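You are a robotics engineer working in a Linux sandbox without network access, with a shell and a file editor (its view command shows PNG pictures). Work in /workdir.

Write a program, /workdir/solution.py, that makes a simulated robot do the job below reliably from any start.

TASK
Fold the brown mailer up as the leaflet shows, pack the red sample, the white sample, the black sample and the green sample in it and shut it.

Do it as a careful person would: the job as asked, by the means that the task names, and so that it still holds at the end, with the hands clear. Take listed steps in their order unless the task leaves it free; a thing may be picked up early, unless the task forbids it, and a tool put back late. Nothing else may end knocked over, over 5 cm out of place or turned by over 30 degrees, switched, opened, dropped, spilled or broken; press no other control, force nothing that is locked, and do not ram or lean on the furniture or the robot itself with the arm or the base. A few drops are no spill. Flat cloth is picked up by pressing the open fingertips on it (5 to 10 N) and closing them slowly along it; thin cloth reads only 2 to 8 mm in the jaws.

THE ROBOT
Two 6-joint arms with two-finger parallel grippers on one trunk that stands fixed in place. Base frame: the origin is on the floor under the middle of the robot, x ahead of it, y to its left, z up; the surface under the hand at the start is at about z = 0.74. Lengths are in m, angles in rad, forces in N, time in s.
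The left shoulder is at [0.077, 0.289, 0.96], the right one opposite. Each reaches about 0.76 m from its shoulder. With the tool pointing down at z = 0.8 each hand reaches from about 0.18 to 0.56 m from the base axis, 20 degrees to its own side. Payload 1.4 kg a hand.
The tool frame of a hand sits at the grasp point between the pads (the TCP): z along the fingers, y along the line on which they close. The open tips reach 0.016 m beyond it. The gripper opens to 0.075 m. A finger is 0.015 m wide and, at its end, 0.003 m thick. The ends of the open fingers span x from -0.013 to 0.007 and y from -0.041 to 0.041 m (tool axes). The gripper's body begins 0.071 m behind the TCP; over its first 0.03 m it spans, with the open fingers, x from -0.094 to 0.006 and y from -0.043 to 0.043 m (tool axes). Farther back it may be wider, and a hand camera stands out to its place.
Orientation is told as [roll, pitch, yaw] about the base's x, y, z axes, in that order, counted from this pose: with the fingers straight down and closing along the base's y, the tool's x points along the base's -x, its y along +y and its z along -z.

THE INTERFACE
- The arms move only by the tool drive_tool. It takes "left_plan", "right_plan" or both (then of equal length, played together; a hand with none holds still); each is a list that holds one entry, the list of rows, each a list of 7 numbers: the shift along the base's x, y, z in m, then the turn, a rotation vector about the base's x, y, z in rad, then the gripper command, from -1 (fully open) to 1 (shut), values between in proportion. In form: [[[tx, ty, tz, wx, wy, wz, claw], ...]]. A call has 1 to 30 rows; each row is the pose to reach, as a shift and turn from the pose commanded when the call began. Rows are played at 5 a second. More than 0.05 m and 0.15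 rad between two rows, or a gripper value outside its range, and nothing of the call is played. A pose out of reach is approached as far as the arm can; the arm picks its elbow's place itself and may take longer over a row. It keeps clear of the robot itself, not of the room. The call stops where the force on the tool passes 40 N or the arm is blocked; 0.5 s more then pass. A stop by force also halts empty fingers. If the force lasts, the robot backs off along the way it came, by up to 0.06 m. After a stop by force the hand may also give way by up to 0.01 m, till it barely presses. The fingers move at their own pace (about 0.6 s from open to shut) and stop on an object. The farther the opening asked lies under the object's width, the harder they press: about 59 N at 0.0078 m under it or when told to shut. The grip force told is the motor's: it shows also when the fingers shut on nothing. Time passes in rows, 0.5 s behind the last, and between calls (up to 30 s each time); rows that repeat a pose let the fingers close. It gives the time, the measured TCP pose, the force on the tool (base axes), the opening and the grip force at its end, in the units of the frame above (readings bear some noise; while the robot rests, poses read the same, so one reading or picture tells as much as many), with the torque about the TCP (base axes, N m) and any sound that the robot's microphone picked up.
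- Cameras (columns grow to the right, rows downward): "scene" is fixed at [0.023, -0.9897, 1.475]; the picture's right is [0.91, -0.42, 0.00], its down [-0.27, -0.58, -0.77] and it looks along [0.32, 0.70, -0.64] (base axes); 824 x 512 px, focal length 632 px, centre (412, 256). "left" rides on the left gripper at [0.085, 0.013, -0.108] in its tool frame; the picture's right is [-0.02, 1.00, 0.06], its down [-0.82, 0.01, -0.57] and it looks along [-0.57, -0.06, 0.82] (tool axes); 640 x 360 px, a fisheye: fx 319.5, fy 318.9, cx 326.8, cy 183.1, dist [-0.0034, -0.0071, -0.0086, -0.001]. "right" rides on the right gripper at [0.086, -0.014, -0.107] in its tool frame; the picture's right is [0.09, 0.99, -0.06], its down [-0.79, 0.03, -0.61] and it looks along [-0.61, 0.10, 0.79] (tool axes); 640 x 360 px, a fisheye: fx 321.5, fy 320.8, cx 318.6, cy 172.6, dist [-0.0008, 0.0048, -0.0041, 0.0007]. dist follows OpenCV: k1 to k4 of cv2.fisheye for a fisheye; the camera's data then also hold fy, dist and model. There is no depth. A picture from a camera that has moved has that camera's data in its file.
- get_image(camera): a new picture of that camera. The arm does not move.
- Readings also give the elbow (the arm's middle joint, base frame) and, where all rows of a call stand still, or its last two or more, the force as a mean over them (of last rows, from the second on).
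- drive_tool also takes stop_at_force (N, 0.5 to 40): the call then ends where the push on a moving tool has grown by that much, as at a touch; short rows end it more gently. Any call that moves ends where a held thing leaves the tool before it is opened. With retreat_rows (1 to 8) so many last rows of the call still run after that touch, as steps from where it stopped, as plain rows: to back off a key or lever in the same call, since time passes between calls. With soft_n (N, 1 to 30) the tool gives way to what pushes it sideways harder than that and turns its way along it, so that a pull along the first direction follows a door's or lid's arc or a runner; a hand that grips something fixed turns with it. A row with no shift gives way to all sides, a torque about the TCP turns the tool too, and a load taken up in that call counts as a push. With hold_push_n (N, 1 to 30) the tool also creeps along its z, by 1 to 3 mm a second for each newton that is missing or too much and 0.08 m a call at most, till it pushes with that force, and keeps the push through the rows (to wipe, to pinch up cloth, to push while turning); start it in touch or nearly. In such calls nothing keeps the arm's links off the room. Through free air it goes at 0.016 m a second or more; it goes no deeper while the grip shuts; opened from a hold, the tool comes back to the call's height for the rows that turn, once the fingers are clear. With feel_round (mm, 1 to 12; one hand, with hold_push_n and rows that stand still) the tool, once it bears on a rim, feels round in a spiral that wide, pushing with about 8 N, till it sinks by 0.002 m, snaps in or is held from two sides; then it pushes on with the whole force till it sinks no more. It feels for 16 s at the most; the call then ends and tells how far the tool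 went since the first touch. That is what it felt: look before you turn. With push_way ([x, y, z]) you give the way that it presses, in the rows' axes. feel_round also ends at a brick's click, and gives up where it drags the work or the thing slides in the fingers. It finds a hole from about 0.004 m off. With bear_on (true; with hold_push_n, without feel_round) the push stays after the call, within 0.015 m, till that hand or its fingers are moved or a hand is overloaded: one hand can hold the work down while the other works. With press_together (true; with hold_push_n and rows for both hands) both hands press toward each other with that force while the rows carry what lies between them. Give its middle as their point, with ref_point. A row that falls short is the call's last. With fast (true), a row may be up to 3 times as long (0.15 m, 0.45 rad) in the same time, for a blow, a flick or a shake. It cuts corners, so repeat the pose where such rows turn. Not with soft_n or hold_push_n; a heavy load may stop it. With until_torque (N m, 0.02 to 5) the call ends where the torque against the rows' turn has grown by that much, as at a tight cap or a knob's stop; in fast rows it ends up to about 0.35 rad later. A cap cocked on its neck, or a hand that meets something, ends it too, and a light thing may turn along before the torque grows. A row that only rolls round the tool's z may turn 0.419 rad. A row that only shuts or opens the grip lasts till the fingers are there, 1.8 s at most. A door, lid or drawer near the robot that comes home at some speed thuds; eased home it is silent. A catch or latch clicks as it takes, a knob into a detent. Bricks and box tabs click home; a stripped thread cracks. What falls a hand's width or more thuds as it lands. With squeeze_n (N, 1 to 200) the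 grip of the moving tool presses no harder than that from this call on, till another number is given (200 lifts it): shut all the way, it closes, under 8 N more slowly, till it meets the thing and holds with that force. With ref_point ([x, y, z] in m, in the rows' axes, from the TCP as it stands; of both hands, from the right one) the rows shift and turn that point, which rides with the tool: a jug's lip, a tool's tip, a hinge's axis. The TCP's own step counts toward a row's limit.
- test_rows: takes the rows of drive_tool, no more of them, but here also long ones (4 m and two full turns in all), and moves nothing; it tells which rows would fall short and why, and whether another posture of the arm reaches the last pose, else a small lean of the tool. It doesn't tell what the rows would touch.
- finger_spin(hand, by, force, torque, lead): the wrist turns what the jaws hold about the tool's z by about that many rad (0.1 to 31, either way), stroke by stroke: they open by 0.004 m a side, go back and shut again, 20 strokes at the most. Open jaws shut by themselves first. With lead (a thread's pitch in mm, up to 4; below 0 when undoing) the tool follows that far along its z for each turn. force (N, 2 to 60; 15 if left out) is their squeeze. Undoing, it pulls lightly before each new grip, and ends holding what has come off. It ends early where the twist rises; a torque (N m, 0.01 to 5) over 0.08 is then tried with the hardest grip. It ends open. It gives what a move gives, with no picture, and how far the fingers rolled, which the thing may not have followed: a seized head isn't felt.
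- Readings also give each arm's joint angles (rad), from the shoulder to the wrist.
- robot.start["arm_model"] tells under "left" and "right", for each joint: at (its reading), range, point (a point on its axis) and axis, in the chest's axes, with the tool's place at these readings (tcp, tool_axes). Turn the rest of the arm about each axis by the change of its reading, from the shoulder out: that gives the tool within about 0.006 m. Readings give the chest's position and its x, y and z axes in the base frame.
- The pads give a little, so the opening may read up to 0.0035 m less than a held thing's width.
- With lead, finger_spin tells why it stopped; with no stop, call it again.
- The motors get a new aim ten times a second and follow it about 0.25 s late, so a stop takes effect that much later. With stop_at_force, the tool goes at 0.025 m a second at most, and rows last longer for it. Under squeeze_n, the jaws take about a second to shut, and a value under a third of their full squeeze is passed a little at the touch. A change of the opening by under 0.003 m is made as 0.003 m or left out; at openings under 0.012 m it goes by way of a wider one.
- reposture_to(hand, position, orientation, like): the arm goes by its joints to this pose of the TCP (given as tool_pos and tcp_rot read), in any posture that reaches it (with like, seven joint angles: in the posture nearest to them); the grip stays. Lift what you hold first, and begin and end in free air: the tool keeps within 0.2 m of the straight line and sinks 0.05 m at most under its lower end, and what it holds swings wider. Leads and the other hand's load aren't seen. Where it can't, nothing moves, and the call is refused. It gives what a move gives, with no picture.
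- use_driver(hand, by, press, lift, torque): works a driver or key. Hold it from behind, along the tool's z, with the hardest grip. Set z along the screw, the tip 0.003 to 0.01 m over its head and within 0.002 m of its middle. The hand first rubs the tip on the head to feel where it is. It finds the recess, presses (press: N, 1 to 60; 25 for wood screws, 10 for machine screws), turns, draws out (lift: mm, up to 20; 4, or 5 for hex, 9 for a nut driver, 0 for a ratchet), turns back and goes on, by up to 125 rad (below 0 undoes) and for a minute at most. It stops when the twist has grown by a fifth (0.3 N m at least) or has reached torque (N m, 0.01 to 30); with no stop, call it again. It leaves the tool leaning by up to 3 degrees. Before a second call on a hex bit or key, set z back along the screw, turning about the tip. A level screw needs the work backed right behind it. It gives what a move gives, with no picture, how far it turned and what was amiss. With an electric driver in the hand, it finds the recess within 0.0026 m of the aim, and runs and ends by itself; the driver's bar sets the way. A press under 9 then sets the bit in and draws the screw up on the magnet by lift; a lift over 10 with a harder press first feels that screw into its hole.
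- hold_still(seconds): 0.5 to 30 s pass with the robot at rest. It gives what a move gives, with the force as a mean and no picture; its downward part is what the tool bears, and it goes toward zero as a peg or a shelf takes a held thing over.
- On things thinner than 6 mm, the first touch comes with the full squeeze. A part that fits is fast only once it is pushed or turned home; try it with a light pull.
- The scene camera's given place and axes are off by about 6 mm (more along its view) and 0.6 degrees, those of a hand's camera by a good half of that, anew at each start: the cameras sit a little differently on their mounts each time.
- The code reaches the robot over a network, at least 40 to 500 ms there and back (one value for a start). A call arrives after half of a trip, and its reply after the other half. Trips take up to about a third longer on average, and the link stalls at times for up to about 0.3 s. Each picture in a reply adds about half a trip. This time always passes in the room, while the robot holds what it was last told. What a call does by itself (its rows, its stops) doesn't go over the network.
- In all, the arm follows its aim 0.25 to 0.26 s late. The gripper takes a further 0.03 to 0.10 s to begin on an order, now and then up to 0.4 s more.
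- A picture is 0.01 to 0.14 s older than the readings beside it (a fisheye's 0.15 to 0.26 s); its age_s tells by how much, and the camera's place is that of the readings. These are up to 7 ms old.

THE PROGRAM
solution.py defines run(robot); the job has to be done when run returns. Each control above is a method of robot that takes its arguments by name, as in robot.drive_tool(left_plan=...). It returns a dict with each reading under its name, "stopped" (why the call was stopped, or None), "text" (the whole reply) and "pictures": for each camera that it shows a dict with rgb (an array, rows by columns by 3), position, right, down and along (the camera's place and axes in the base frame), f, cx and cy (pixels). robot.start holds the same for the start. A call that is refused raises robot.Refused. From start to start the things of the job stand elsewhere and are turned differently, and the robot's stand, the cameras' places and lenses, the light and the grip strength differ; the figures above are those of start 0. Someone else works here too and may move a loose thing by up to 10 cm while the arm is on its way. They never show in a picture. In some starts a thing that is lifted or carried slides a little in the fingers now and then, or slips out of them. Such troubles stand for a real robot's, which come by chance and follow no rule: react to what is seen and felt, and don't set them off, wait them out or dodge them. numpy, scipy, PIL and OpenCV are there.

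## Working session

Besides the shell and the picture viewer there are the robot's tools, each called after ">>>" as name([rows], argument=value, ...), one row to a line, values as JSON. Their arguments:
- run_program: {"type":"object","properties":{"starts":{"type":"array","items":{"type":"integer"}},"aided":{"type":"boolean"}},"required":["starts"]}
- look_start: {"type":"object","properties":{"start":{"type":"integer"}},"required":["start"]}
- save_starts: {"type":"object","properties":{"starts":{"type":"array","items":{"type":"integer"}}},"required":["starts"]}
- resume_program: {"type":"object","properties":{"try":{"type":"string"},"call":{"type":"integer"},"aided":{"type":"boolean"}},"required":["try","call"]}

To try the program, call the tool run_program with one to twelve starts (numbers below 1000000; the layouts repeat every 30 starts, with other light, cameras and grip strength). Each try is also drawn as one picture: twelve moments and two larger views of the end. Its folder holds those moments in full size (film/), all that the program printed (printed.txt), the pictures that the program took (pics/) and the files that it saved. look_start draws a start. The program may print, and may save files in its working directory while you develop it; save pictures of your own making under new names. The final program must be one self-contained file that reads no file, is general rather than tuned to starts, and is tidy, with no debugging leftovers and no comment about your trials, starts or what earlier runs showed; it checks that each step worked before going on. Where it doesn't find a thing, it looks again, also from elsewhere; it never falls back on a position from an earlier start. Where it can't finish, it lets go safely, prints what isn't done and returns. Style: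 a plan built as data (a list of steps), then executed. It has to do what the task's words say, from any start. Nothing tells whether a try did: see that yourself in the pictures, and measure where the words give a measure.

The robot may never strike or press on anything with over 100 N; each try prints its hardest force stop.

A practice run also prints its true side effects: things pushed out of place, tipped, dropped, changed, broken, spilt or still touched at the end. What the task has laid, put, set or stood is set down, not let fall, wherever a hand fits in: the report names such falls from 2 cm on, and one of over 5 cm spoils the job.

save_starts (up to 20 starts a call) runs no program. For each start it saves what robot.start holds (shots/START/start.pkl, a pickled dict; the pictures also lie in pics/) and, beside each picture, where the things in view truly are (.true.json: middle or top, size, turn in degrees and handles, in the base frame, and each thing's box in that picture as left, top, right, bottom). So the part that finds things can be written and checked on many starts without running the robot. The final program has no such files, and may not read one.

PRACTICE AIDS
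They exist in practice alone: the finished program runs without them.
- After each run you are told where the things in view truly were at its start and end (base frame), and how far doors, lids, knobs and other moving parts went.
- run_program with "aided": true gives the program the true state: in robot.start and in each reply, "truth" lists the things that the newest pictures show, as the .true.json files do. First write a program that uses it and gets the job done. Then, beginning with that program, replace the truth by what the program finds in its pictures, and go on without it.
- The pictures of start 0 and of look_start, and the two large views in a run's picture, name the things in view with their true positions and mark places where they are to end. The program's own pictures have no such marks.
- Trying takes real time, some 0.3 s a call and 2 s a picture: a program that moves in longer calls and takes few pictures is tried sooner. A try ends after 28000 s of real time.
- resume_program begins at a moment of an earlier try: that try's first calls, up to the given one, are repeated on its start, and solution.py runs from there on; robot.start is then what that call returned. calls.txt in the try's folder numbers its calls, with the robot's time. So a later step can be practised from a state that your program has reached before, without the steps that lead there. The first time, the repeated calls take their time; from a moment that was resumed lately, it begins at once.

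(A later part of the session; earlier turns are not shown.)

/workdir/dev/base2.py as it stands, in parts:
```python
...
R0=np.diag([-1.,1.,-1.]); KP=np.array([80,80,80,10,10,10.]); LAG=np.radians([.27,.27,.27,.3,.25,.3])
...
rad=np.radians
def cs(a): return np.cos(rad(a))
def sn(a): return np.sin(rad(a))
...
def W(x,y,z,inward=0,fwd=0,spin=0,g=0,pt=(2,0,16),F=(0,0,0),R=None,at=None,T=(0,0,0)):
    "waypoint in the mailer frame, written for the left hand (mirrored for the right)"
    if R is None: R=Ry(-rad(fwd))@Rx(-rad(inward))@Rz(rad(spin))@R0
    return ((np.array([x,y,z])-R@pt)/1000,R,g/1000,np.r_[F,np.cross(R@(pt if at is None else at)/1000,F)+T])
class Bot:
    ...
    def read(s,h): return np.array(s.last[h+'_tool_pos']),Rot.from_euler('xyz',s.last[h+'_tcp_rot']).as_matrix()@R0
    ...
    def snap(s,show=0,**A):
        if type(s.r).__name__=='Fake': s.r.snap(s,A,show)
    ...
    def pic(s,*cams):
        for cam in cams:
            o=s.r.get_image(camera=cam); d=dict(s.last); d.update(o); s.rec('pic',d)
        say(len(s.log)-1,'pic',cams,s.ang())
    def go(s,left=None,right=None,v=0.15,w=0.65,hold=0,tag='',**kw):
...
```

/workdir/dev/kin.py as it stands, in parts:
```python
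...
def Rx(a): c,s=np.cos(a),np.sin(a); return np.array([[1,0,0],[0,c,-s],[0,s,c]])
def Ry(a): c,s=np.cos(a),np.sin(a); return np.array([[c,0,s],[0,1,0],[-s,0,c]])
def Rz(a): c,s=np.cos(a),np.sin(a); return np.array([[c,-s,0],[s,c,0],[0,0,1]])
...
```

>>> resume_program(try="037_start8", call=44, aided=true)

```text
start 8: the program ran to its end; ended at 209 s after 14 calls; force stops 0; side effects: none; picture: runs/038_start8/film.png
truly, at the start (base frame, m): brown mailer middle [0.391, -0.007, 0.748], turned -92.0 degrees; red sample middle [0.28, 0.346, 0.756], turned 0.0 degrees; brown mailer inside top [0.395, -0.007, 0.75], turned -92.0 degrees; white sample middle [0.41, -0.377, 0.756], turned -148.0 degrees; black sample middle [0.283, -0.264, 0.756], turned 177.0 degrees; green sample middle [0.507, 0.285, 0.756], turned -67.0 degrees; brown mailer left front ear middle [0.302, 0.125, 0.748], turned to -0.0 degrees (shut 90.0, open 0.0); brown mailer right front ear middle [0.293, -0.132, 0.748], turned to -0.0 degrees (shut 90.0, open 0.0); brown mailer right outer wall middle [0.387, -0.142, 0.748], turned to 0.0 degrees (shut 90.0, open 0.0); brown mailer right wall top middle [0.386, -0.176, 0.748], turned to 0.0 degrees (shut 90.0, open 0.0); brown mailer left outer wall middle [0.396, 0.128, 0.748], turned to 0.0 degrees (shut 90.0, open 0.0); brown mailer left wall top middle [0.397, 0.163, 0.748], turned to 0.0 degrees (shut 90.0, open 0.0); brown mailer right inner wall middle [0.385, -0.211, 0.748], turned to 0.0 degrees (shut 90.0, open 0.0); brown mailer left inner wall middle [0.398, 0.197, 0.748], turned to 0.0 degrees (shut 90.0, open 0.0); brown mailer front wall middle [0.296, -0.003, 0.748], turned to 0.0 degrees (shut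 90.0, open 0.0); brown mailer right back ear middle [0.481, -0.138, 0.748], turned to 0.0 degrees (shut 90.0, open 0.0)
truly, at the end (base frame, m): brown mailer middle [0.392, -0.007, 0.748], turned -92.0 degrees; red sample middle [0.28, 0.346, 0.756], turned 0.0 degrees; brown mailer inside top [0.396, -0.007, 0.75], turned -92.0 degrees; white sample middle [0.41, -0.377, 0.756], turned -148.0 degrees; black sample middle [0.283, -0.264, 0.756], turned 177.0 degrees; green sample middle [0.507, 0.285, 0.756], turned -67.0 degrees; brown mailer right wall top middle [0.388, -0.107, 0.811], turned to 93.2 degrees (shut 90.0, open 0.0); brown mailer right lid wing middle [0.455, -0.125, 0.875], turned to -1.4 degrees (shut 90.0, open 0.0); brown mailer left lid wing middle [0.464, 0.106, 0.875], turned to -1.4 degrees (shut 90.0, open 0.0); brown mailer left wall top middle [0.396, 0.093, 0.811], turned to 93.0 degrees (shut 90.0, open 0.0); brown mailer right outer wall middle [0.388, -0.11, 0.78], turned to 89.6 degrees (shut 90.0, open 0.0); brown mailer left outer wall middle [0.396, 0.096, 0.78], turned to 89.6 degrees (shut 90.0, open 0.0); brown mailer right inner wall middle [0.388, -0.103, 0.78], turned to 86.1 degrees (shut 90.0, open 0.0); brown mailer left inner wall middle [0.396, 0.089, 0.78], turned to 86.3 degrees (shut 90.0, open 0.0); brown mailer tuck flap middle [0.462, -0.01, 0.964], turned to -0.0 degrees (shut 90.0, open 0.0); brown mailer lid middle [0.459, -0.01, 0.874], turned to -1.5 degrees (shut 90.0, open 0.0)
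truly, parts that move: brown mailer left front ear turns from 90 (shut) to 0 (open) degrees: -0 at the start, -0 to 93.4 on the way, 89.6 at the end; brown mailer right front ear turns from 90 (shut) to 0 (open) degrees: -0 at the start, -0 to 90.1 on the way, 89.6 at the end; brown mailer right outer wall turns from 90 (shut) to 0 (open) degrees: 0 at the start, 0 to 90.4 on the way, 89.6 at the end; brown mailer right wall top turns from 90 (shut) to 0 (open) degrees: 0 at the start, 0 to 98.9 on the way, 93.2 at the end; brown mailer left outer wall turns from 90 (shut) to 0 (open) degrees: 0 at the start, 0 to 90.4 on the way, 89.6 at the end; brown mailer left wall top turns from 90 (shut) to 0 (open) degrees: 0 at the start, 0 to 98.8 on the way, 93 at the end; brown mailer right inner wall turns from 90 (shut) to 0 (open) degrees: 0 at the start, 0 to 109.2 on the way, 86.1 at the end; brown mailer left inner wall turns from 90 (shut) to 0 (open) degrees: 0 at the start, 0 to 108 on the way, 86.3 at the end
```

```bash
cd /workdir && dev/o 2>&1 | tail -20
```

```text
runs/038_start8/ 07:48
   NOTE ['heard: click, click']
1 t171 seat r(-6 4 -7|9) F91 LBE92 LFE93 RBE90 RFE90 RI98 RO90 RT82 @[0.392, -0.007, 0.748] -92.0 0
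3 t179 24 r(-4 4 -5|58) RI86 RW-1 RT94
4 t183 L off l(1 1 -0|0) B88 F90 LI3 LID-1
5 t189 180 l(3 6 2|72) LBE90 LFE90 LI18 LO90 LT74
6 t191 deep l(3 -1 2|33) LI58 LT99
7 t193 pinch l(4 1 2|8) LI108 LT72
   NOTE ['heard: click, click']
8 t196 seat l(-5 4 -5|9) LI98 LT82
10 t205 24 l(-4 2 -2|56) LI86 LT94
11 t209 off l(-2 2 -1|56) r(-2 0 -1|58) LW-1 LT93 RT93
14 pic ('scene', 'left', 'right') LID-2
58 209.1 s get_image
```

View /workdir/tmp/a.png

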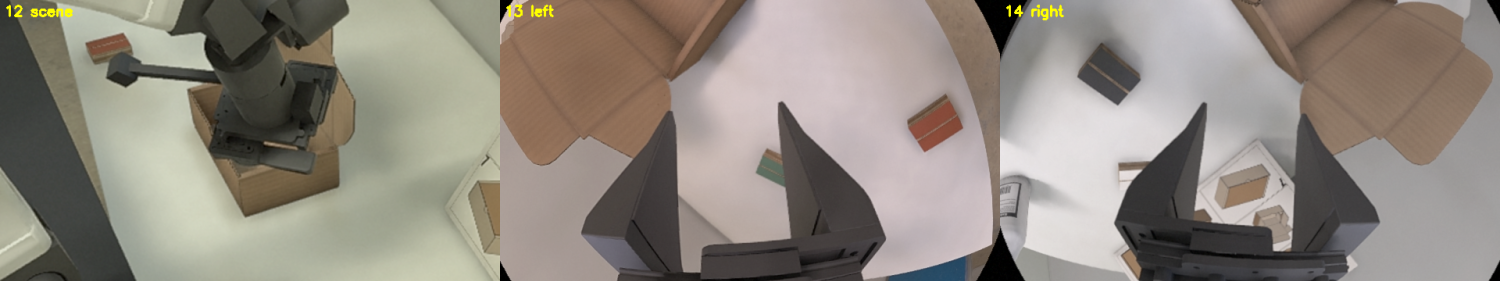

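```bash
cd /workdir && cat > dev/lid.py <<'EOF'
def LW(n,y,u,t,g,a=-3,front=0,F=(0,0,0),fwd=0,yaw=0):
    "pose in the lid's frame: n in front of it, u along it; lid at a"
    Q=Ry(-rad(a)); p=np.array([66,0,63.2])+Q@[-n,y,u]
    return W(*p,R=Q@Rz(rad(yaw))@Ry(-rad(fwd))@Rx(-rad(t))@Rz(rad(90))@R0,g=g,pt=(2,front*(g/2+1.5),15),F=F)
ARC=[(0,80,10,75),(0,42,10,75),(10,42,3,75),(30,42,3,75),(50,42,3,75),(70,42,3,70),(90,42,3,60),(105,42,3,50),(120,42,3,40),(135,42,3,33),(150,40,3,23)]
def fold(b,h,flap,a=-3):
    def P(w,r,o,g):
        e,n=r*cs(w)+o*sn(w),r*sn(w)-o*cs(w); f=(.45*w+6.6)*(.0042 if flap else .0028)/.042*(0<w<=105)
        if flap: return LW(n,-10,124.3+e,28,g,a,1,(-f*cs(w),0,-f*sn(w)))
        return LW(n,92+e,72,58,g,a,1,(-f*cs(w),-f*sn(w),0))
    K='TK' if flap else h[0].upper()+'W'
    b.go(**{h:[P(*x) for x in ARC[:2]]},tag='behind'); b.snap(0)
    b.go(**{h:[P(*x) for x in ARC[2:5]]},tag='50',v=.06); b.snap(0,**{K:50})
    b.go(**{h:[P(*x) for x in ARC[5:7]]},tag='90',v=.06); b.snap(flap,**{K:90})
    b.go(**{h:[P(*x) for x in ARC[7:]]},tag='150',v=.06); b.snap(0,**{K:150})
    b.go(**{h:[P(180,35,1.5,0)]},hold=40,tag='pinch'); b.snap(h=='left',**{K:179})
    return P
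EOF
cat > dev/e5.py <<'EOF'
def main(b):
    b.snap(0,F=90,B=88,LID=-1,**{s+k:90 for s in 'LR' for k in ('FE','BE','O','T','I')})
    b.go(left=[LW(0,190,100,58,60),LW(0,160,85,58,60),LW(0,65,72,58,60),LW(0,65,72,58,0)],right=[W(-40,150,260,25,10,70,g=75)],hold=3,tag='hold'); b.snap(0)
    b.go(left=LW(0,65,72,58,0,8,F=(0,0,-5)),tag='tilt')
    P=fold(b,'right',1,8); b.pic('scene')
    b.go(right=[P(150,40,3,26),P(120,42,3,46),P(95,42,3,60),P(60,60,3,75)],tag='off'); b.snap(0,TK=100); b.pic('scene')
    b.go(right=[LW(-10,190,150,45,75,8,1)])
    P=fold(b,'right',0,8); b.pic('scene')
    b.go(right=LW(0,57,72,58,0,8,F=(0,0,-5)),left=[LW(0,65,72,58,0,8),LW(0,65,72,58,40,8),LW(0,65,72,58,40,8),LW(0,170,75,58,40,8)],tag='swap')
    P=fold(b,'left',0,8); b.pic('scene')
    O=[P(150,40,3,26),P(120,42,3,46),P(95,42,3,60),P(60,60,3,75),LW(20,200,120,50,75,8)]
    b.go(left=O,right=O,tag='off'); b.pic('scene','left','right')
EOF
RES=038_start8:55 dev/mk dev/prim.py dev/lid.py dev/e5.py
```

```text
   NEAR 1 l.f2-LID 3 l.f2-LW -1 l.f3-LW -1 l.f4-LW -1 l.f5-LW -1 l.rail-LW 3
LIMIT right [ 476.4   -7.8 1032.5] [ 23.6  30.8  63.3  65.4 -22.7 121.4] 0.00 -0.07
LIMIT right [481.7  -7.9 994.9] [ 23.4  31.2  71.4  57.  -22.8 121.2] 0.01 -0.06
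3 t9 behind r(-0 -0 -4|75) 
   NEAR 3 l.f2-LID 6 l.f2-LW -1 l.f3-LW -1 l.f4-LW -1 l.f5-LW -1 l.rail-LW 3
LIMIT right [474.6  -7.7 993.8] [ 23.8  29.5  74.2  55.7 -22.6 121.6] 0.00 -0.07
LIMIT right [443.6  -6.6 976.7] [ 25.7  23.1  87.6  48.  -22.  123.6] -0.03 -0.10
4 t11 50 r(-1 -1 1|75) 
   NEAR 4 l.f2-LID 6 l.f2-LW -1 l.f3-LW -1 l.f4-LW -1 l.f5-LW -1 l.rail-LW 3
LIMIT right [439.1  -6.5 970. ] [ 26.   22.4  90.2  46.1 -21.9 123.9] -0.04 -0.11
LIMIT right [428.2  -6.1 948. ] [ 26.8  21.2  97.   40.2 -21.6 124.7] -0.05 -0.12
5 t12 90 r(-1 -1 1|60) 
   NEAR 5 l.f2-LID 6 l.f2-LW -1 l.f3-LW -1 l.f4-LW -1 l.f5-LW -1 l.rail-LW 3
LIMIT right [425.4  -6.  936.5] [ 27.   21.3  99.5  37.4 -21.5 124.9] -0.06 -0.13
LIMIT right [434.1  -6.3 912.3] [ 26.4  24.6 100.5  33.2 -21.7 124.3] -0.05 -0.11
6 t14 150 r(2 0 -1|23) 
   NEAR 6 l.f2-LID 6 l.f2-LW -1 l.f2-TK 6 l.f3-LW -1 l.f4-LW -1 l.f5-LW -1 l.rail-LW 3 r.f2-LID 4 r.f2-TK -1 r.f3-LID 1 r.f3-RW 5 r.f3-TK -1 r.f4-LID 1 r.f4-RW 0 r.f4-TK -1 r.f5-LID 1 r.f5-RW 0 r.f5-TK -1 r.rail-TK 8
LIMIT right [443.9  -6.6 911.8] [ 25.8  26.5  97.9  34.2 -22.  123.6] -0.03 -0.09
LIMIT right [443.9  -6.6 911.8] [ 25.8  26.5  97.9  34.2 -22.  123.6] -0.03 -0.09
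8 t23 pinch r(1 2 -1|0) 
   NEAR 8 l.f2-LID 6 l.f2-LW -1 l.f2-TK 6 l.f3-LW -1 l.f4-LW -1 l.f5-LW -1 l.rail-LW 3 r.f2-LID 6 r.f2-TK 6 r.f3-LID 4 r.f3-RW 5 r.f3-TK 4 r.f4-LID 3 r.f4-RW 2 r.f4-TK 3 r.f5-LID 3 r.f5-RW 2 r.f5-TK 4 r.rail-LID 7
LIMIT right [439.7  -6.5 912.2] [ 26.   25.7  99.   33.8 -21.9 123.9] -0.04 -0.10
LIMIT right [423.1  -5.9 977.2] [ 27.2  19.   93.2  46.  -21.5 125. ] -0.06 -0.13
10 t25 off r(-1 -1 3|75) 
   NEAR 10 l.f2-LID 6 l.f2-LW -1 l.f3-LW -1 l.f4-LW -1 l.f5-LW -1 l.rail-LW 3
LIMIT right [429.9 -31.5 977. ] [ 22.5  17.9  95.6  45.3 -25.  120.7] 0.02 -0.04
13 t29 behind r(-1 -2 1|75) 
   NEAR 13 l.f2-LID 6 l.f2-LW -1 l.f3-LW -1 l.f4-LW -1 l.f5-LW -1 l.rail-LW 3
   NEAR 14 l.f2-LID 6 l.f2-LW -1 l.f3-LW -1 l.f4-LW -1 l.f5-LW -1 l.rail-LW 3
   NEAR 15 l.f2-LID 6 l.f2-LW -1 l.f3-LW -1 l.f4-LW -1 l.f5-LW -1 l.rail-LW 3
   NEAR 16 l.f2-LID 6 l.f2-LW -1 l.f3-LW -1 l.f4-LW -1 l.f5-LW -1 l.rail-LW 3 r.f2-LID 2 r.f2-RW 1 r.f3-RW 7
   NEAR 18 l.f2-LID 6 l.f2-LW -1 l.f3-LW -1 l.f4-LW -1 l.f5-LW -1 l.rail-LW 3 r.f2-LID 4 r.f2-RW 4
   NEAR 21 r.f2-LID 4 r.f2-RW 4
   NEAR 22 r.f2-LID 4 r.f2-RW 4
   NEAR 23 r.f2-LID 4 r.f2-RW 4
   NEAR 24 l.f2-LID 2 l.f2-LW 1 l.f3-LW 7 r.f2-LID 4 r.f2-RW 4
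   NEAR 26 l.f2-LID 4 l.f2-LW 4 r.f2-LID 4 r.f2-RW 4
31 pic ('scene', 'left', 'right') 
```

View /workdir/tmp/a.png

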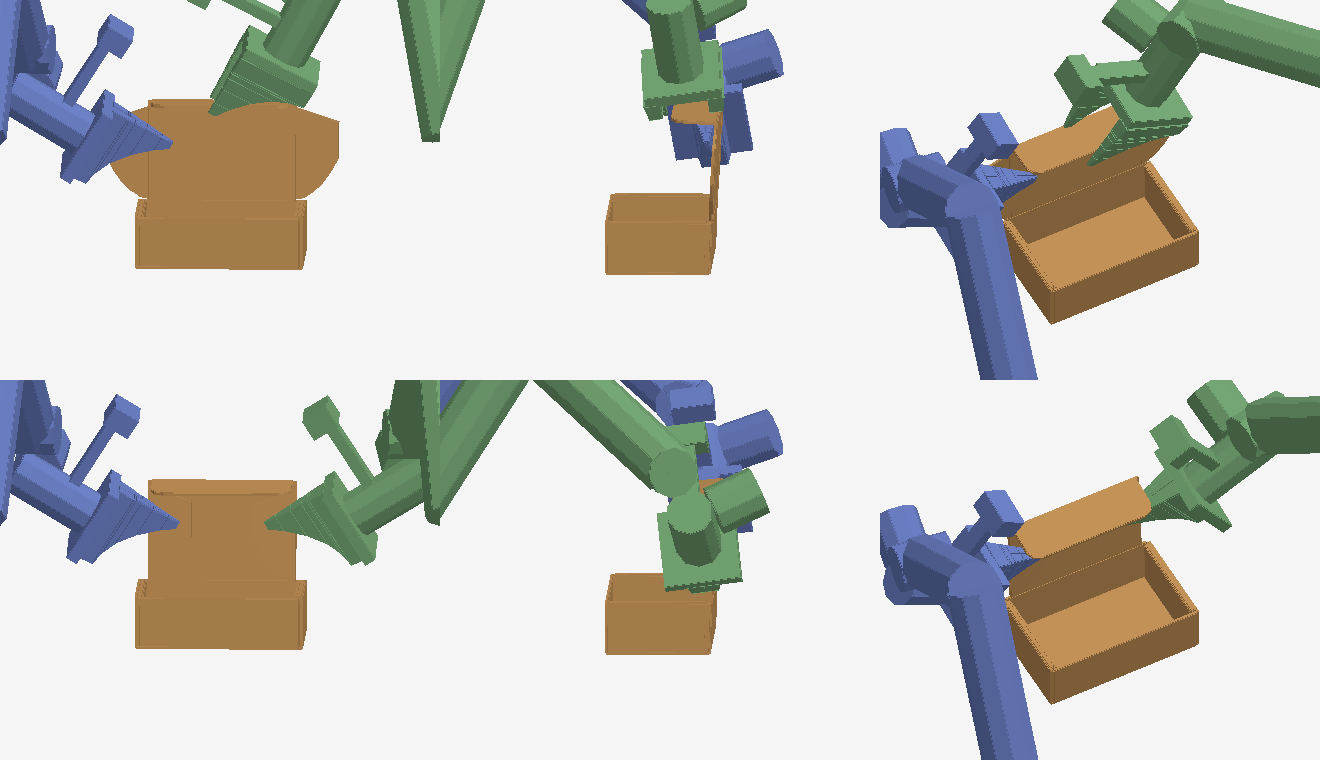

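```bash
cd /workdir && python - <<'EOF'
s=open('dev/lid.py').read()
s=s.replace("fwd=0,yaw=0):","fwd=0,yaw=0,sp=1):").replace("Rz(rad(90))@R0,g=g,pt=(2,front*","Rz(rad(90*sp))@R0,g=g,pt=(2,sp*front*").replace("LW(n,-10,124.3+e,28,g,a,1,(-f*cs(w),0,-f*sn(w)))","LW(n,0,124.3+e,20,g,a,1,(-f*cs(w),0,-f*sn(w)),sp=-1)").replace("72,58,","68,65,")
open('dev/lid.py','w').write(s)
s=open('dev/e5.py').read()
s=s.replace("65,72,58","72,55,65").replace("72,58,","68,65,").replace("W(-40,150,260,25,10,70,g=75)","W(-60,100,280,10,10,-60,g=75)").replace("160,85,58","160,70,65").replace("170,75,58","170,65,65").replace("[LW(-10,190,150,45,75,8,1)]","[LW(-10,100,190,20,75,8,1,sp=-1),W(20,200,260,20,10,0,g=75),LW(-10,200,130,55,75,8,1)]")
open('dev/e5.py','w').write(s)
EOF
RES=038_start8:55 dev/mk dev/prim.py dev/lid.py dev/e5.py | grep -v NEAR
```

```text
LIMIT right [ 451.   -27.6 1036.5] [ 35.1  50.6  15.9  94.7 -10.6 -44.2] -0.13 -0.12
LIMIT right [481.2 -12.4 997.3] [ 34.2  57.3  13.4  90.2 -12.5 -49.9] -0.05 -0.02
3 t9 behind r(3 0 -1|75) 
31 pic ('scene', 'left', 'right') 
```

>>> resume_program(try="038_start8", call=55, aided=true)

```text
start 8: the program ran to its end; ended at 279 s after 31 calls; force stops 0; side effects: none; picture: runs/039_start8/film.png
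truly, at the start (base frame, m): brown mailer middle [0.391, -0.007, 0.748], turned -92.0 degrees; red sample middle [0.28, 0.346, 0.756], turned 0.0 degrees; brown mailer inside top [0.395, -0.007, 0.75], turned -92.0 degrees; white sample middle [0.41, -0.377, 0.756], turned -148.0 degrees; black sample middle [0.283, -0.264, 0.756], turned 177.0 degrees; green sample middle [0.507, 0.285, 0.756], turned -67.0 degrees; brown mailer left front ear middle [0.302, 0.125, 0.748], turned to -0.0 degrees (shut 90.0, open 0.0); brown mailer right front ear middle [0.293, -0.132, 0.748], turned to -0.0 degrees (shut 90.0, open 0.0); brown mailer right outer wall middle [0.387, -0.142, 0.748], turned to 0.0 degrees (shut 90.0, open 0.0); brown mailer right wall top middle [0.386, -0.176, 0.748], turned to 0.0 degrees (shut 90.0, open 0.0); brown mailer left outer wall middle [0.396, 0.128, 0.748], turned to 0.0 degrees (shut 90.0, open 0.0); brown mailer left wall top middle [0.397, 0.163, 0.748], turned to 0.0 degrees (shut 90.0, open 0.0); brown mailer right inner wall middle [0.385, -0.211, 0.748], turned to 0.0 degrees (shut 90.0, open 0.0); brown mailer left inner wall middle [0.398, 0.197, 0.748], turned to 0.0 degrees (shut 90.0, open 0.0); brown mailer front wall middle [0.296, -0.003, 0.748], turned to 0.0 degrees (shut 90.0, open 0.0); brown mailer right back ear middle [0.481, -0.138, 0.748], turned to 0.0 degrees (shut 90.0, open 0.0)
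truly, at the end (base frame, m): brown mailer middle [0.395, -0.009, 0.748], turned -93.0 degrees; red sample middle [0.28, 0.346, 0.756], turned 0.0 degrees; brown mailer inside top [0.399, -0.009, 0.75], turned -93.0 degrees; white sample middle [0.41, -0.377, 0.756], turned -148.0 degrees; black sample middle [0.283, -0.264, 0.756], turned 177.0 degrees; green sample middle [0.507, 0.285, 0.756], turned -67.0 degrees; brown mailer right lid wing middle [0.428, -0.097, 0.874], turned to 103.6 degrees (shut 90.0, open 0.0); brown mailer left lid wing middle [0.438, 0.076, 0.874], turned to 102.8 degrees (shut 90.0, open 0.0); brown mailer right wall top middle [0.39, -0.109, 0.811], turned to 93.2 degrees (shut 90.0, open 0.0); brown mailer left wall top middle [0.401, 0.091, 0.811], turned to 93.0 degrees (shut 90.0, open 0.0); brown mailer right outer wall middle [0.39, -0.112, 0.78], turned to 89.6 degrees (shut 90.0, open 0.0); brown mailer left outer wall middle [0.401, 0.095, 0.78], turned to 89.6 degrees (shut 90.0, open 0.0); brown mailer right inner wall middle [0.39, -0.105, 0.78], turned to 86.2 degrees (shut 90.0, open 0.0); brown mailer left back ear middle [0.436, 0.089, 0.778], turned to 89.6 degrees (shut 90.0, open 0.0); brown mailer left inner wall middle [0.401, 0.088, 0.78], turned to 86.4 degrees (shut 90.0, open 0.0); brown mailer right front ear middle [0.354, -0.107, 0.779], turned to 89.6 degrees (shut 90.0, open 0.0)
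truly, parts that move: brown mailer left front ear turns from 90 (shut) to 0 (open) degrees: -0 at the start, -0 to 93.4 on the way, 89.6 at the end; brown mailer right front ear turns from 90 (shut) to 0 (open) degrees: -0 at the start, -0 to 90 on the way, 89.6 at the end; brown mailer right outer wall turns from 90 (shut) to 0 (open) degrees: 0 at the start, 0 to 90.4 on the way, 89.6 at the end; brown mailer right wall top turns from 90 (shut) to 0 (open) degrees: 0 at the start, 0 to 94.5 on the way, 93.2 at the end; brown mailer left outer wall turns from 90 (shut) to 0 (open) degrees: 0 at the start, 0 to 90.4 on the way, 89.6 at the end; brown mailer left wall top turns from 90 (shut) to 0 (open) degrees: 0 at the start, 0 to 98.8 on the way, 93 at the end; brown mailer right inner wall turns from 90 (shut) to 0 (open) degrees: 0 at the start, 0 to 109.2 on the way, 86.2 at the end; brown mailer left inner wall turns from 90 (shut) to 0 (open) degrees: 0 at the start, 0 to 108 on the way, 86.4 at the end
```

```bash
cd /workdir && dev/o 2>&1 | tail -40
```

```text
runs/039_start8/ 07:54
1 t215 hold l(-1 -1 -0|2) r(-1 -0 -1|73) B90 F90 LBE90 LFE90 LI86 LW-1 LO90 LT93 LID-1 @[0.392, -0.011, 0.75] -92.0 2
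2 t216 tilt l(-2 0 -3|2) LW0 LID6 @[0.391, -0.011, 0.748] -92.0 0
LIMIT right [ 451.   -28.6 1036.5] [ 35.   49.2  18.8  93.3 -10.6 -44.3] -0.10 -0.10
LIMIT right [ 475.9  -13.2 1035. ] [ 34.4  53.6  13.4  93.9 -12.4 -49.7] -0.14 -0.10
LIMIT right [ 478.5  -13.3 1016.2] [ 34.3  55.4  13.4  92.1 -12.5 -49.8] -0.08 -0.06
LIMIT right [481.2 -13.4 997.3] [ 34.1  55.7  16.8  88.6 -12.5 -50. ] -0.02 -0.00
3 t218 behind r(-1 -0 -2|73) LW-1 LID5 RW-1 TK-4 @[0.392, -0.012, 0.748] -91.0 0
4 t220 50 r(-15 4 -14|73) TK-1
5 t222 90 r(-7 7 -19|60) @[0.392, -0.011, 0.748] -91.0 0
6 t223 150 r(4 3 17|23) LW0 LID6 @[0.392, -0.011, 0.748] -92.0 0
8 t233 pinch r(-2 4 18|2) LID7 @[0.393, -0.011, 0.748] -92.0 0
9 pic ('scene',) 
10 t234 off r(-13 6 -13|75) LID5 @[0.394, -0.012, 0.748] -91.0 0
11 pic ('scene',) 
13 t243 behind r(-1 -1 -2|75) B91 RW2 @[0.394, -0.011, 0.748] -92.0 0
14 t245 50 r(2 2 1|75) LW1 LID6 RBE90 RW41 RT93 @[0.39, -0.009, 0.748] -93.0 0
15 t246 90 r(-4 -2 -0|60) RW98 RO90 @[0.391, -0.01, 0.748] -93.0 0
16 t248 150 r(-0 0 -2|23) LW0 LID5 RW154 @[0.393, -0.011, 0.748] -92.0 0
18 t257 pinch r(-5 2 -3|7) LW1 RW172 @[0.392, -0.01, 0.748] -93.0 0
19 pic ('scene',) 
20 t260 swap l(1 2 2|40) r(-3 1 -5|7) RI86 @[0.394, -0.008, 0.748] -93.0 0
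21 t262 behind l(-0 -2 -2|75) 
22 t263 50 l(2 0 2|75) LW48 @[0.393, -0.007, 0.748] -93.0 0
23 t265 90 l(-2 -2 1|60) LW93
24 t266 150 l(5 6 -1|20) LW150 LID4 @[0.395, -0.008, 0.748] -94.0 0
26 t276 pinch l(1 6 -2|6) LW172 LID5 @[0.396, -0.009, 0.748] -93.0 0
27 pic ('scene',) 
28 t278 off l(0 3 -1|75) r(-1 0 -0|75) LW103 RW104 @[0.395, -0.009, 0.748] -93.0 0
31 pic ('scene', 'left', 'right') RFE90
86 278.9 s get_image
```

View /workdir/tmp/a.png

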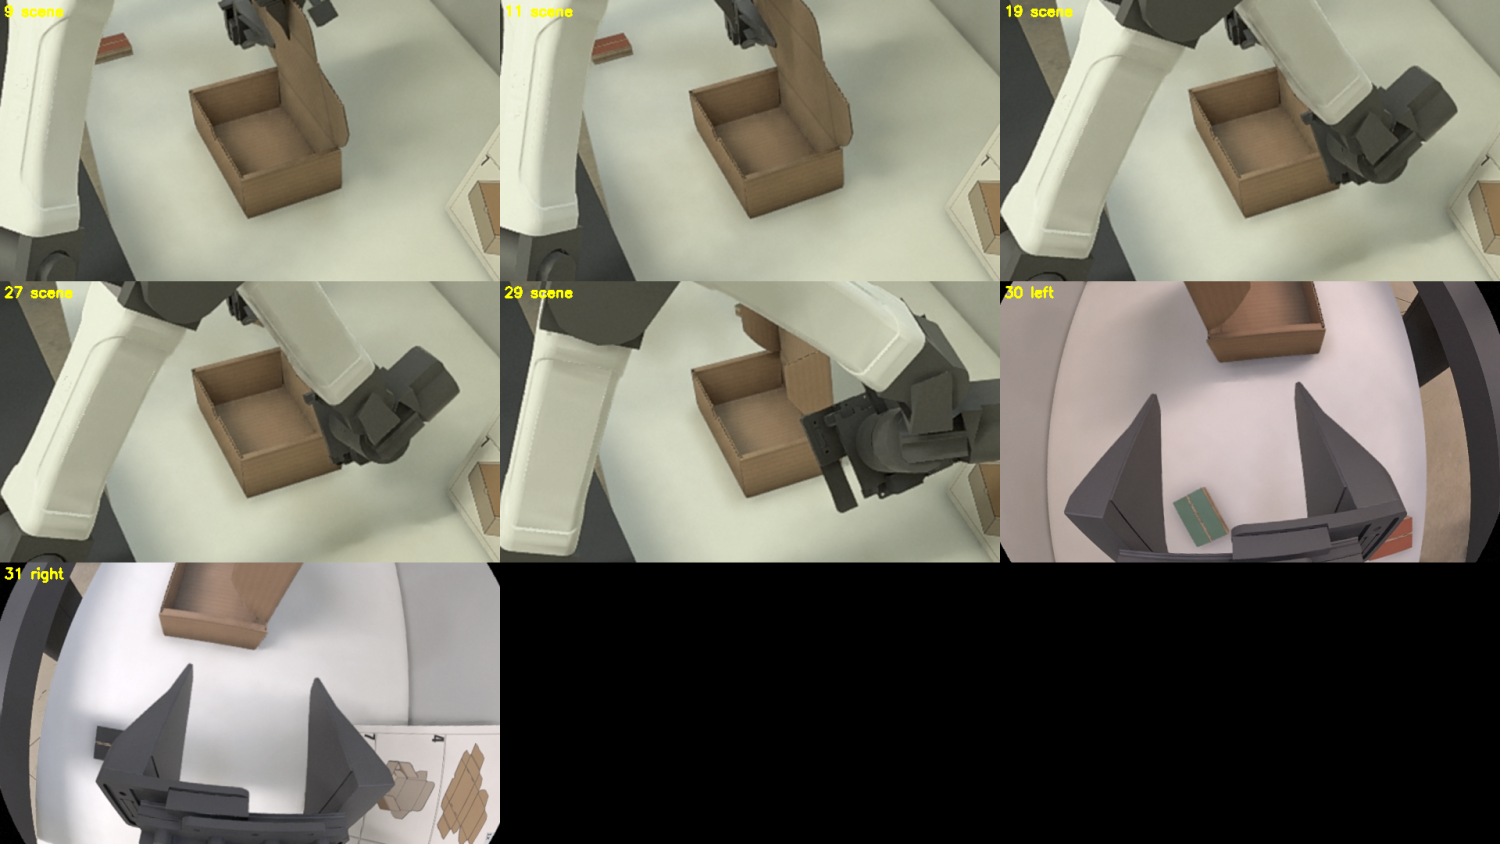

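```bash
cd /workdir && python - <<'EOF'
s=open('dev/lid.py').read()
s=s.replace("(0,80,10,75),(0,42,10,75)","(0,80,18,75),(0,42,18,75)").replace("LW(n,0,124.3+e,20,","LW(n,25,124.3+e,20,")
s=s.replace("b.go(**{h:[P(*x) for x in ARC[:2]]},tag='behind')","b.go(**{h:[LW(-25,190,175,20,75,a,1,sp=-1) if flap else P(*ARC[0]),P(*ARC[1])]},tag='behind')").replace("hold=40","hold=50 if flap else 10")
open('dev/lid.py','w').write(s)
EOF
cat > dev/e5.py <<'EOF'
def main(b):
    b.snap(0,F=90,B=88,LID=-1,**{s+k:90 for s in 'LR' for k in ('FE','BE','O','T','I')})
    b.go(left=[LW(0,190,100,58,60),LW(0,160,70,65,60),LW(0,72,55,65,60)],right=[W(-20,220,240,10,10,-60,g=75)],hold=1)
    b.go(left=[LW(0,72,55,65,0)],hold=3,tag='hold')
    b.go(left=LW(0,72,55,65,0,12,F=(0,0,-5)),tag='tilt')
    P=fold(b,'right',1,10); b.pic('scene')
    b.go(right=[P(150,40,3,26),P(120,42,3,46),P(95,42,3,60),P(60,60,3,75)],tag='off'); b.snap(0,TK=100); b.pic('scene')
    b.go(right=[LW(10,190,180,20,75,8,1,sp=-1),W(20,200,240,20,10,0,g=75),LW(-18,200,130,55,75,8,1)],left=LW(0,72,55,65,0,4,F=(0,0,-5)))
    P=fold(b,'right',0,3)
    b.go(right=LW(0,57,68,65,0,3,F=(0,0,-5)),left=[LW(0,72,55,65,0,3),LW(0,72,55,65,40,3),LW(0,72,55,65,40,3),LW(0,170,65,65,40,3)],tag='swap')
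    P=fold(b,'left',0,3); b.pic('scene')
    O=[P(150,40,3,26),P(120,42,3,46),P(95,42,3,60),P(60,60,3,75),LW(20,200,120,50,75,8)]
    b.go(left=O,right=O,tag='off'); b.pic('scene','left','right')
EOF
RES=038_start8:55 dev/mk dev/prim.py dev/lid.py dev/e5.py | grep -v NEAR; cp dev/e5.py dev/e9.py
```

```text
30 pic ('scene', 'left', 'right') 
```

>>> resume_program(try="038_start8", call=55, aided=true)

```text
start 8: the program ran to its end; ended at 269 s after 30 calls; force stops 0; side effects: none; picture: runs/040_start8/film.png
truly, at the start (base frame, m): brown mailer middle [0.391, -0.007, 0.748], turned -92.0 degrees; red sample middle [0.28, 0.346, 0.756], turned 0.0 degrees; brown mailer inside top [0.395, -0.007, 0.75], turned -92.0 degrees; white sample middle [0.41, -0.377, 0.756], turned -148.0 degrees; black sample middle [0.283, -0.264, 0.756], turned 177.0 degrees; green sample middle [0.507, 0.285, 0.756], turned -67.0 degrees; brown mailer left front ear middle [0.302, 0.125, 0.748], turned to -0.0 degrees (shut 90.0, open 0.0); brown mailer right front ear middle [0.293, -0.132, 0.748], turned to -0.0 degrees (shut 90.0, open 0.0); brown mailer right outer wall middle [0.387, -0.142, 0.748], turned to 0.0 degrees (shut 90.0, open 0.0); brown mailer right wall top middle [0.386, -0.176, 0.748], turned to 0.0 degrees (shut 90.0, open 0.0); brown mailer left outer wall middle [0.396, 0.128, 0.748], turned to 0.0 degrees (shut 90.0, open 0.0); brown mailer left wall top middle [0.397, 0.163, 0.748], turned to 0.0 degrees (shut 90.0, open 0.0); brown mailer right inner wall middle [0.385, -0.211, 0.748], turned to 0.0 degrees (shut 90.0, open 0.0); brown mailer left inner wall middle [0.398, 0.197, 0.748], turned to 0.0 degrees (shut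 90.0, open 0.0); brown mailer front wall middle [0.296, -0.003, 0.748], turned to 0.0 degrees (shut 90.0, open 0.0); brown mailer right back ear middle [0.481, -0.138, 0.748], turned to 0.0 degrees (shut 90.0, open 0.0)
truly, at the end (base frame, m): brown mailer middle [0.328, -0.002, 0.748], turned -90.0 degrees; red sample middle [0.28, 0.346, 0.756], turned 0.0 degrees; brown mailer inside top [0.332, -0.002, 0.75], turned -90.0 degrees; white sample middle [0.41, -0.377, 0.756], turned -148.0 degrees; black sample middle [0.283, -0.264, 0.756], turned 177.0 degrees; green sample middle [0.507, 0.285, 0.756], turned -67.0 degrees; brown mailer left lid wing middle [0.388, 0.114, 0.875], turned to 1.5 degrees (shut 90.0, open 0.0); brown mailer right lid wing middle [0.384, -0.116, 0.875], turned to 12.8 degrees (shut 90.0, open 0.0); brown mailer right wall top middle [0.328, -0.102, 0.811], turned to 93.2 degrees (shut 90.0, open 0.0); brown mailer left wall top middle [0.328, 0.099, 0.811], turned to 93.0 degrees (shut 90.0, open 0.0); brown mailer right outer wall middle [0.328, -0.105, 0.78], turned to 89.6 degrees (shut 90.0, open 0.0); brown mailer left outer wall middle [0.328, 0.102, 0.78], turned to 89.6 degrees (shut 90.0, open 0.0); brown mailer tuck flap middle [0.382, -0.001, 0.964], turned to 6.2 degrees (shut 90.0, open 0.0); brown mailer right inner wall middle [0.328, -0.098, 0.78], turned to 86.2 degrees (shut 90.0, open 0.0); brown mailer left inner wall middle [0.328, 0.095, 0.78], turned to 86.4 degrees (shut 90.0, open 0.0); brown mailer lid middle [0.389, -0.001, 0.874], turned to 1.5 degrees (shut 90.0, open 0.0)
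truly, parts that move: brown mailer left front ear turns from 90 (shut) to 0 (open) degrees: -0 at the start, -0 to 89.6 on the way, 89.6 at the end; brown mailer right front ear turns from 90 (shut) to 0 (open) degrees: -0 at the start, -0 to 89.6 on the way, 89.6 at the end; brown mailer right outer wall turns from 90 (shut) to 0 (open) degrees: 0 at the start, 0 to 89.6 on the way, 89.6 at the end; brown mailer right wall top turns from 90 (shut) to 0 (open) degrees: 0 at the start, 0 to 93.2 on the way, 93.2 at the end; brown mailer left outer wall turns from 90 (shut) to 0 (open) degrees: 0 at the start, 0 to 89.6 on the way, 89.6 at the end; brown mailer left wall top turns from 90 (shut) to 0 (open) degrees: 0 at the start, 0 to 93 on the way, 93 at the end; brown mailer right inner wall turns from 90 (shut) to 0 (open) degrees: 0 at the start, 0 to 86.2 on the way, 86.2 at the end; brown mailer left inner wall turns from 90 (shut) to 0 (open) degrees: 0 at the start, 0 to 86.4 on the way, 86.4 at the end
```

```bash
cd /workdir && dev/o 2>&1 | tail -40
```

```text
runs/040_start8/ 07:57
2 t216 hold l(-1 -1 -1|2) B89 F90 LBE90 LFE90 LI86 LW-1 LO90 LT93 LID-1 @[0.391, -0.011, 0.751] -92.0 2
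3 t217 tilt l(-3 -0 -2|2) B91 LW0 LID9 @[0.392, -0.011, 0.748] -92.0 0
4 t220 behind r(-2 -1 0|73) RW-1
5 t222 50 r(9 -0 9|75) LID12 TK10 @[0.391, -0.01, 0.748] -93.0 0
6 t223 90 r(21 -1 16|60) LID14 TK18
7 t225 150 r(17 -5 18|23) LW1 LID13 TK19
9 t236 pinch r(12 -3 10|0) TK15
10 pic ('scene',) 
11 t238 off r(18 3 -7|75) LW2 TK13 @[0.378, -0.015, 0.748] -96.0 0
12 pic ('scene',) 
15 t247 behind r(-2 -3 -3|75) LW1 LID2 TK6 @[0.385, -0.018, 0.749] -93.0 0
16 t249 50 r(6 6 1|75) LW2 RBE90 RW13 RT93 @[0.381, -0.015, 0.749] -95.0 0
17 t250 90 r(15 10 2|60) LW5 LID3 RW16 @[0.378, -0.009, 0.749] -97.0 0
18 t252 150 r(13 8 3|23) LW4 LID2 RW23 @[0.381, -0.009, 0.749] -96.0 0
19 t255 pinch r(5 7 2|0) LW2 RW26 @[0.384, -0.011, 0.749] -94.0 0
20 t257 swap l(0 1 2|40) r(-1 4 -19|0) RI86 RW13 RO90 @[0.381, 0.002, 0.748] -94.0 0
21 t259 behind l(-0 -1 -1|75) RFE90 @[0.381, 0.003, 0.748] -94.0 0
22 t261 50 l(-5 -5 -1|75) @[0.364, -0.004, 0.748] -86.0 0
23 t262 90 l(-3 -7 2|60) @[0.354, -0.008, 0.748] -82.0 0
24 t263 150 l(0 0 2|23) 
25 t266 pinch l(-0 -1 1|0) 
26 pic ('scene',) 
27 t269 off l(-0 1 -0|75) r(1 1 -2|75) @[0.328, -0.002, 0.748] -90.0 0
30 pic ('scene', 'left', 'right') 
85 269.3 s get_image
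```

View /workdir/tmp/a.png

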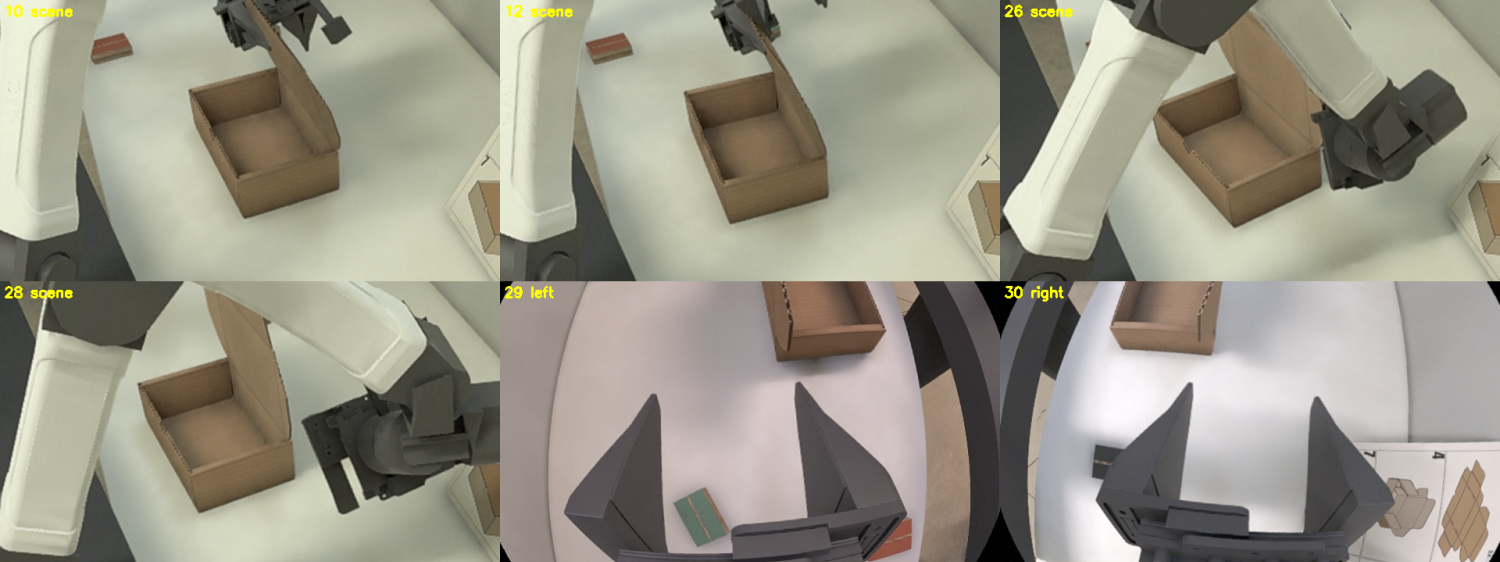

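```bash
cd /workdir
cat > dev/lid.py <<'EOF'
def LW(n,y,u,t,g,a=0,front=0,F=(0,0,0),fwd=0,T=(0,0,0)):
    "pose in the lid's frame: n in front of it, u along it; lid at a"
    Q=Ry(-rad(a)); p=np.array([64,0,63.2])+Q@[-n,y,u]
    return W(*p,R=Q@Ry(-rad(fwd))@Rx(-rad(t))@Rz(rad(90))@R0,g=g,pt=(2,front*(g/2+1.5),15),F=F,T=T)
def hold(g=0,Fz=0,y=72,T=0): return LW(0,y,55,65,g,F=(0,0,Fz),T=(0,T,0))
def wing(w,r,o,g,f=0): return LW(r*sn(w)-o*cs(w),92+r*cs(w)+o*sn(w),68,65,g,0,1,(-f*cs(w),-f*sn(w),0))
def flap(w,r,o,g,f=0): return LW(r*sn(w)-o*cs(w),50,124.3+r*cs(w)+o*sn(w),28,g,0,1,(-f*cs(w),0,-f*sn(w)))
def flapgrip(w,g=0,e=28,y=52,T=0): return LW(e*sn(w),y,124.3+e*cs(w),55,g,fwd=w,T=(0,-T,0))
def close(P,f): return [P(70,44,3,70,f),P(90,44,3,60,f),P(105,42,3,50,f),P(120,42,3,40,f/2),P(135,42,3,33),P(150,40,3,23)]
def leave(P): return [P(150,40,3,26),P(120,42,3,46),P(95,42,3,60),P(60,60,3,75)]
def dowing(b,h):
    b.go(**{h:[wing(0,85,18,75),wing(0,44,18,75)]}); b.go(**{h:[wing(0,44,3,75),wing(10,44,3,75,2.5),wing(30,44,3,75,2.5),wing(50,44,3,75,2.5)]},tag='50',v=.06)
    b.go(**{h:close(wing,3)},tag='150',v=.06); b.go(**{h:wing(180,35,1.5,0)},hold=8,tag='pinch')
EOF
cat > dev/e9.py <<'EOF'
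def main(b):
    b.snap(0,F=90,B=90,LID=0,**{s+k:90 for s in 'LR' for k in ('FE','BE','O','T','I')})
    b.go(left=[LW(0,190,100,58,60),hold(60,y=160),hold(60)],right=[flapgrip(0,60,50,190)],hold=1)
    b.go(left=[hold(0)],hold=3,tag='hold')
    b.go(left=hold(0,-6),right=[flapgrip(0,60,35,100),flapgrip(0,60),flapgrip(0,60),flapgrip(0)],hold=3,tag='grip'); b.snap(0)
    b.go(left=hold(0,-6,T=.2),right=[flapgrip(w,T=.2) for w in (15,35,55,75,95,112)],hold=5,tag='turn'); b.snap(1,TK=112)
    b.go(left=hold(0,-6),right=[flapgrip(95),flapgrip(75),flapgrip(58),flapgrip(58,50),flapgrip(58,50),flapgrip(58,50,80,70)],tag='rel'); b.snap(0,TK=58)
    b.go(right=[flap(30,80,3,75),flap(40,46,3,75)],tag='above'); b.snap(0)
    b.go(right=close(flap,4),tag='150',v=.06); b.go(right=flap(180,35,1.5,0),hold=50,tag='pinch')
    b.go(right=leave(flap)+[LW(-18,190,170,45,75,0,1)],tag='off'); b.snap(0,TK=100); b.pic('scene')
    dowing(b,'right')
    b.go(right=LW(0,57,68,65,0,F=(0,0,-6)),left=[hold(),hold(40),hold(40),hold(40,y=170)],tag='swap')
    dowing(b,'left')
    O=leave(wing)+[LW(20,200,120,50,75)]
    b.go(left=O,right=O,tag='off'); b.pic('scene','left')
EOF
RES=038_start8:55 dev/mk dev/prim.py dev/lid.py dev/e9.py | sed 's/l\.f.-[A-Z]* -\?[0-9]* //g'
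```

```text
   NEAR 3 l.rail-LW 3 r.f2-TK 1
LIMIT right [419.2 -72.4 936.5] [ 12.6  31.7 147.2 -89.2 -41.   94.4] 0.01 -0.03
LIMIT right [421.3 -72.5 922.4] [  12.3   49.3  141.7 -119.5  -42.    86.7] -0.51 -0.55
4 t14 turn l(-1 -2 1|0) r(-1 -1 -0|0) 
   NEAR 4 l.rail-LW 3 r.f2-RW 5 r.f2-TK 1 r.f3-RW 3 r.f4-RW 4 r.f5-RW 4
LIMIT right [420.5 -72.5 925.8] [  12.5   45.2  143.7 -113.1  -41.6   88.5] -0.40 -0.43
LIMIT right [419.2 -72.4 936.5] [ 12.6  31.7 147.2 -89.2 -41.   94.4] 0.01 -0.02
5 t18 rel l(-1 -2 1|0) r(-1 2 -1|50) 
   NEAR 5 l.rail-LW 3
   NEAR 6 l.rail-LW 3
   NEAR 10 l.rail-LW 3
23 pic ('scene', 'left') 
```

```bash
cd /workdir && sed -i 's/(15,35,55,75,95,112)\],hold=5/(15,35,55,75,90)],hold=15/; s/TK=112/TK=90/; s/flapgrip(95),//; s/flapgrip(58/flapgrip(48/g; s/TK=58/TK=48/; s/flap(30,80,3,75),flap(40,46,3,75)/flap(25,80,3,75),flap(30,46,3,75),flap(55,46,3,75,2)/' dev/e9.py && RES=038_start8:55 dev/mk dev/prim.py dev/lid.py dev/e9.py | grep -v NEAR
```

```text
LIMIT right [418.7 -72.4 935.5] [ 12.6  32.9 147.2 -91.7 -41.   93.9] -0.03 -0.07
LIMIT right [418.7 -72.4 935.5] [ 12.6  32.9 147.2 -91.7 -41.   93.9] -0.03 -0.07
4 t16 turn l(-1 -2 1|0) r(-1 -1 -2|0) 
23 pic ('scene', 'left') 
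```

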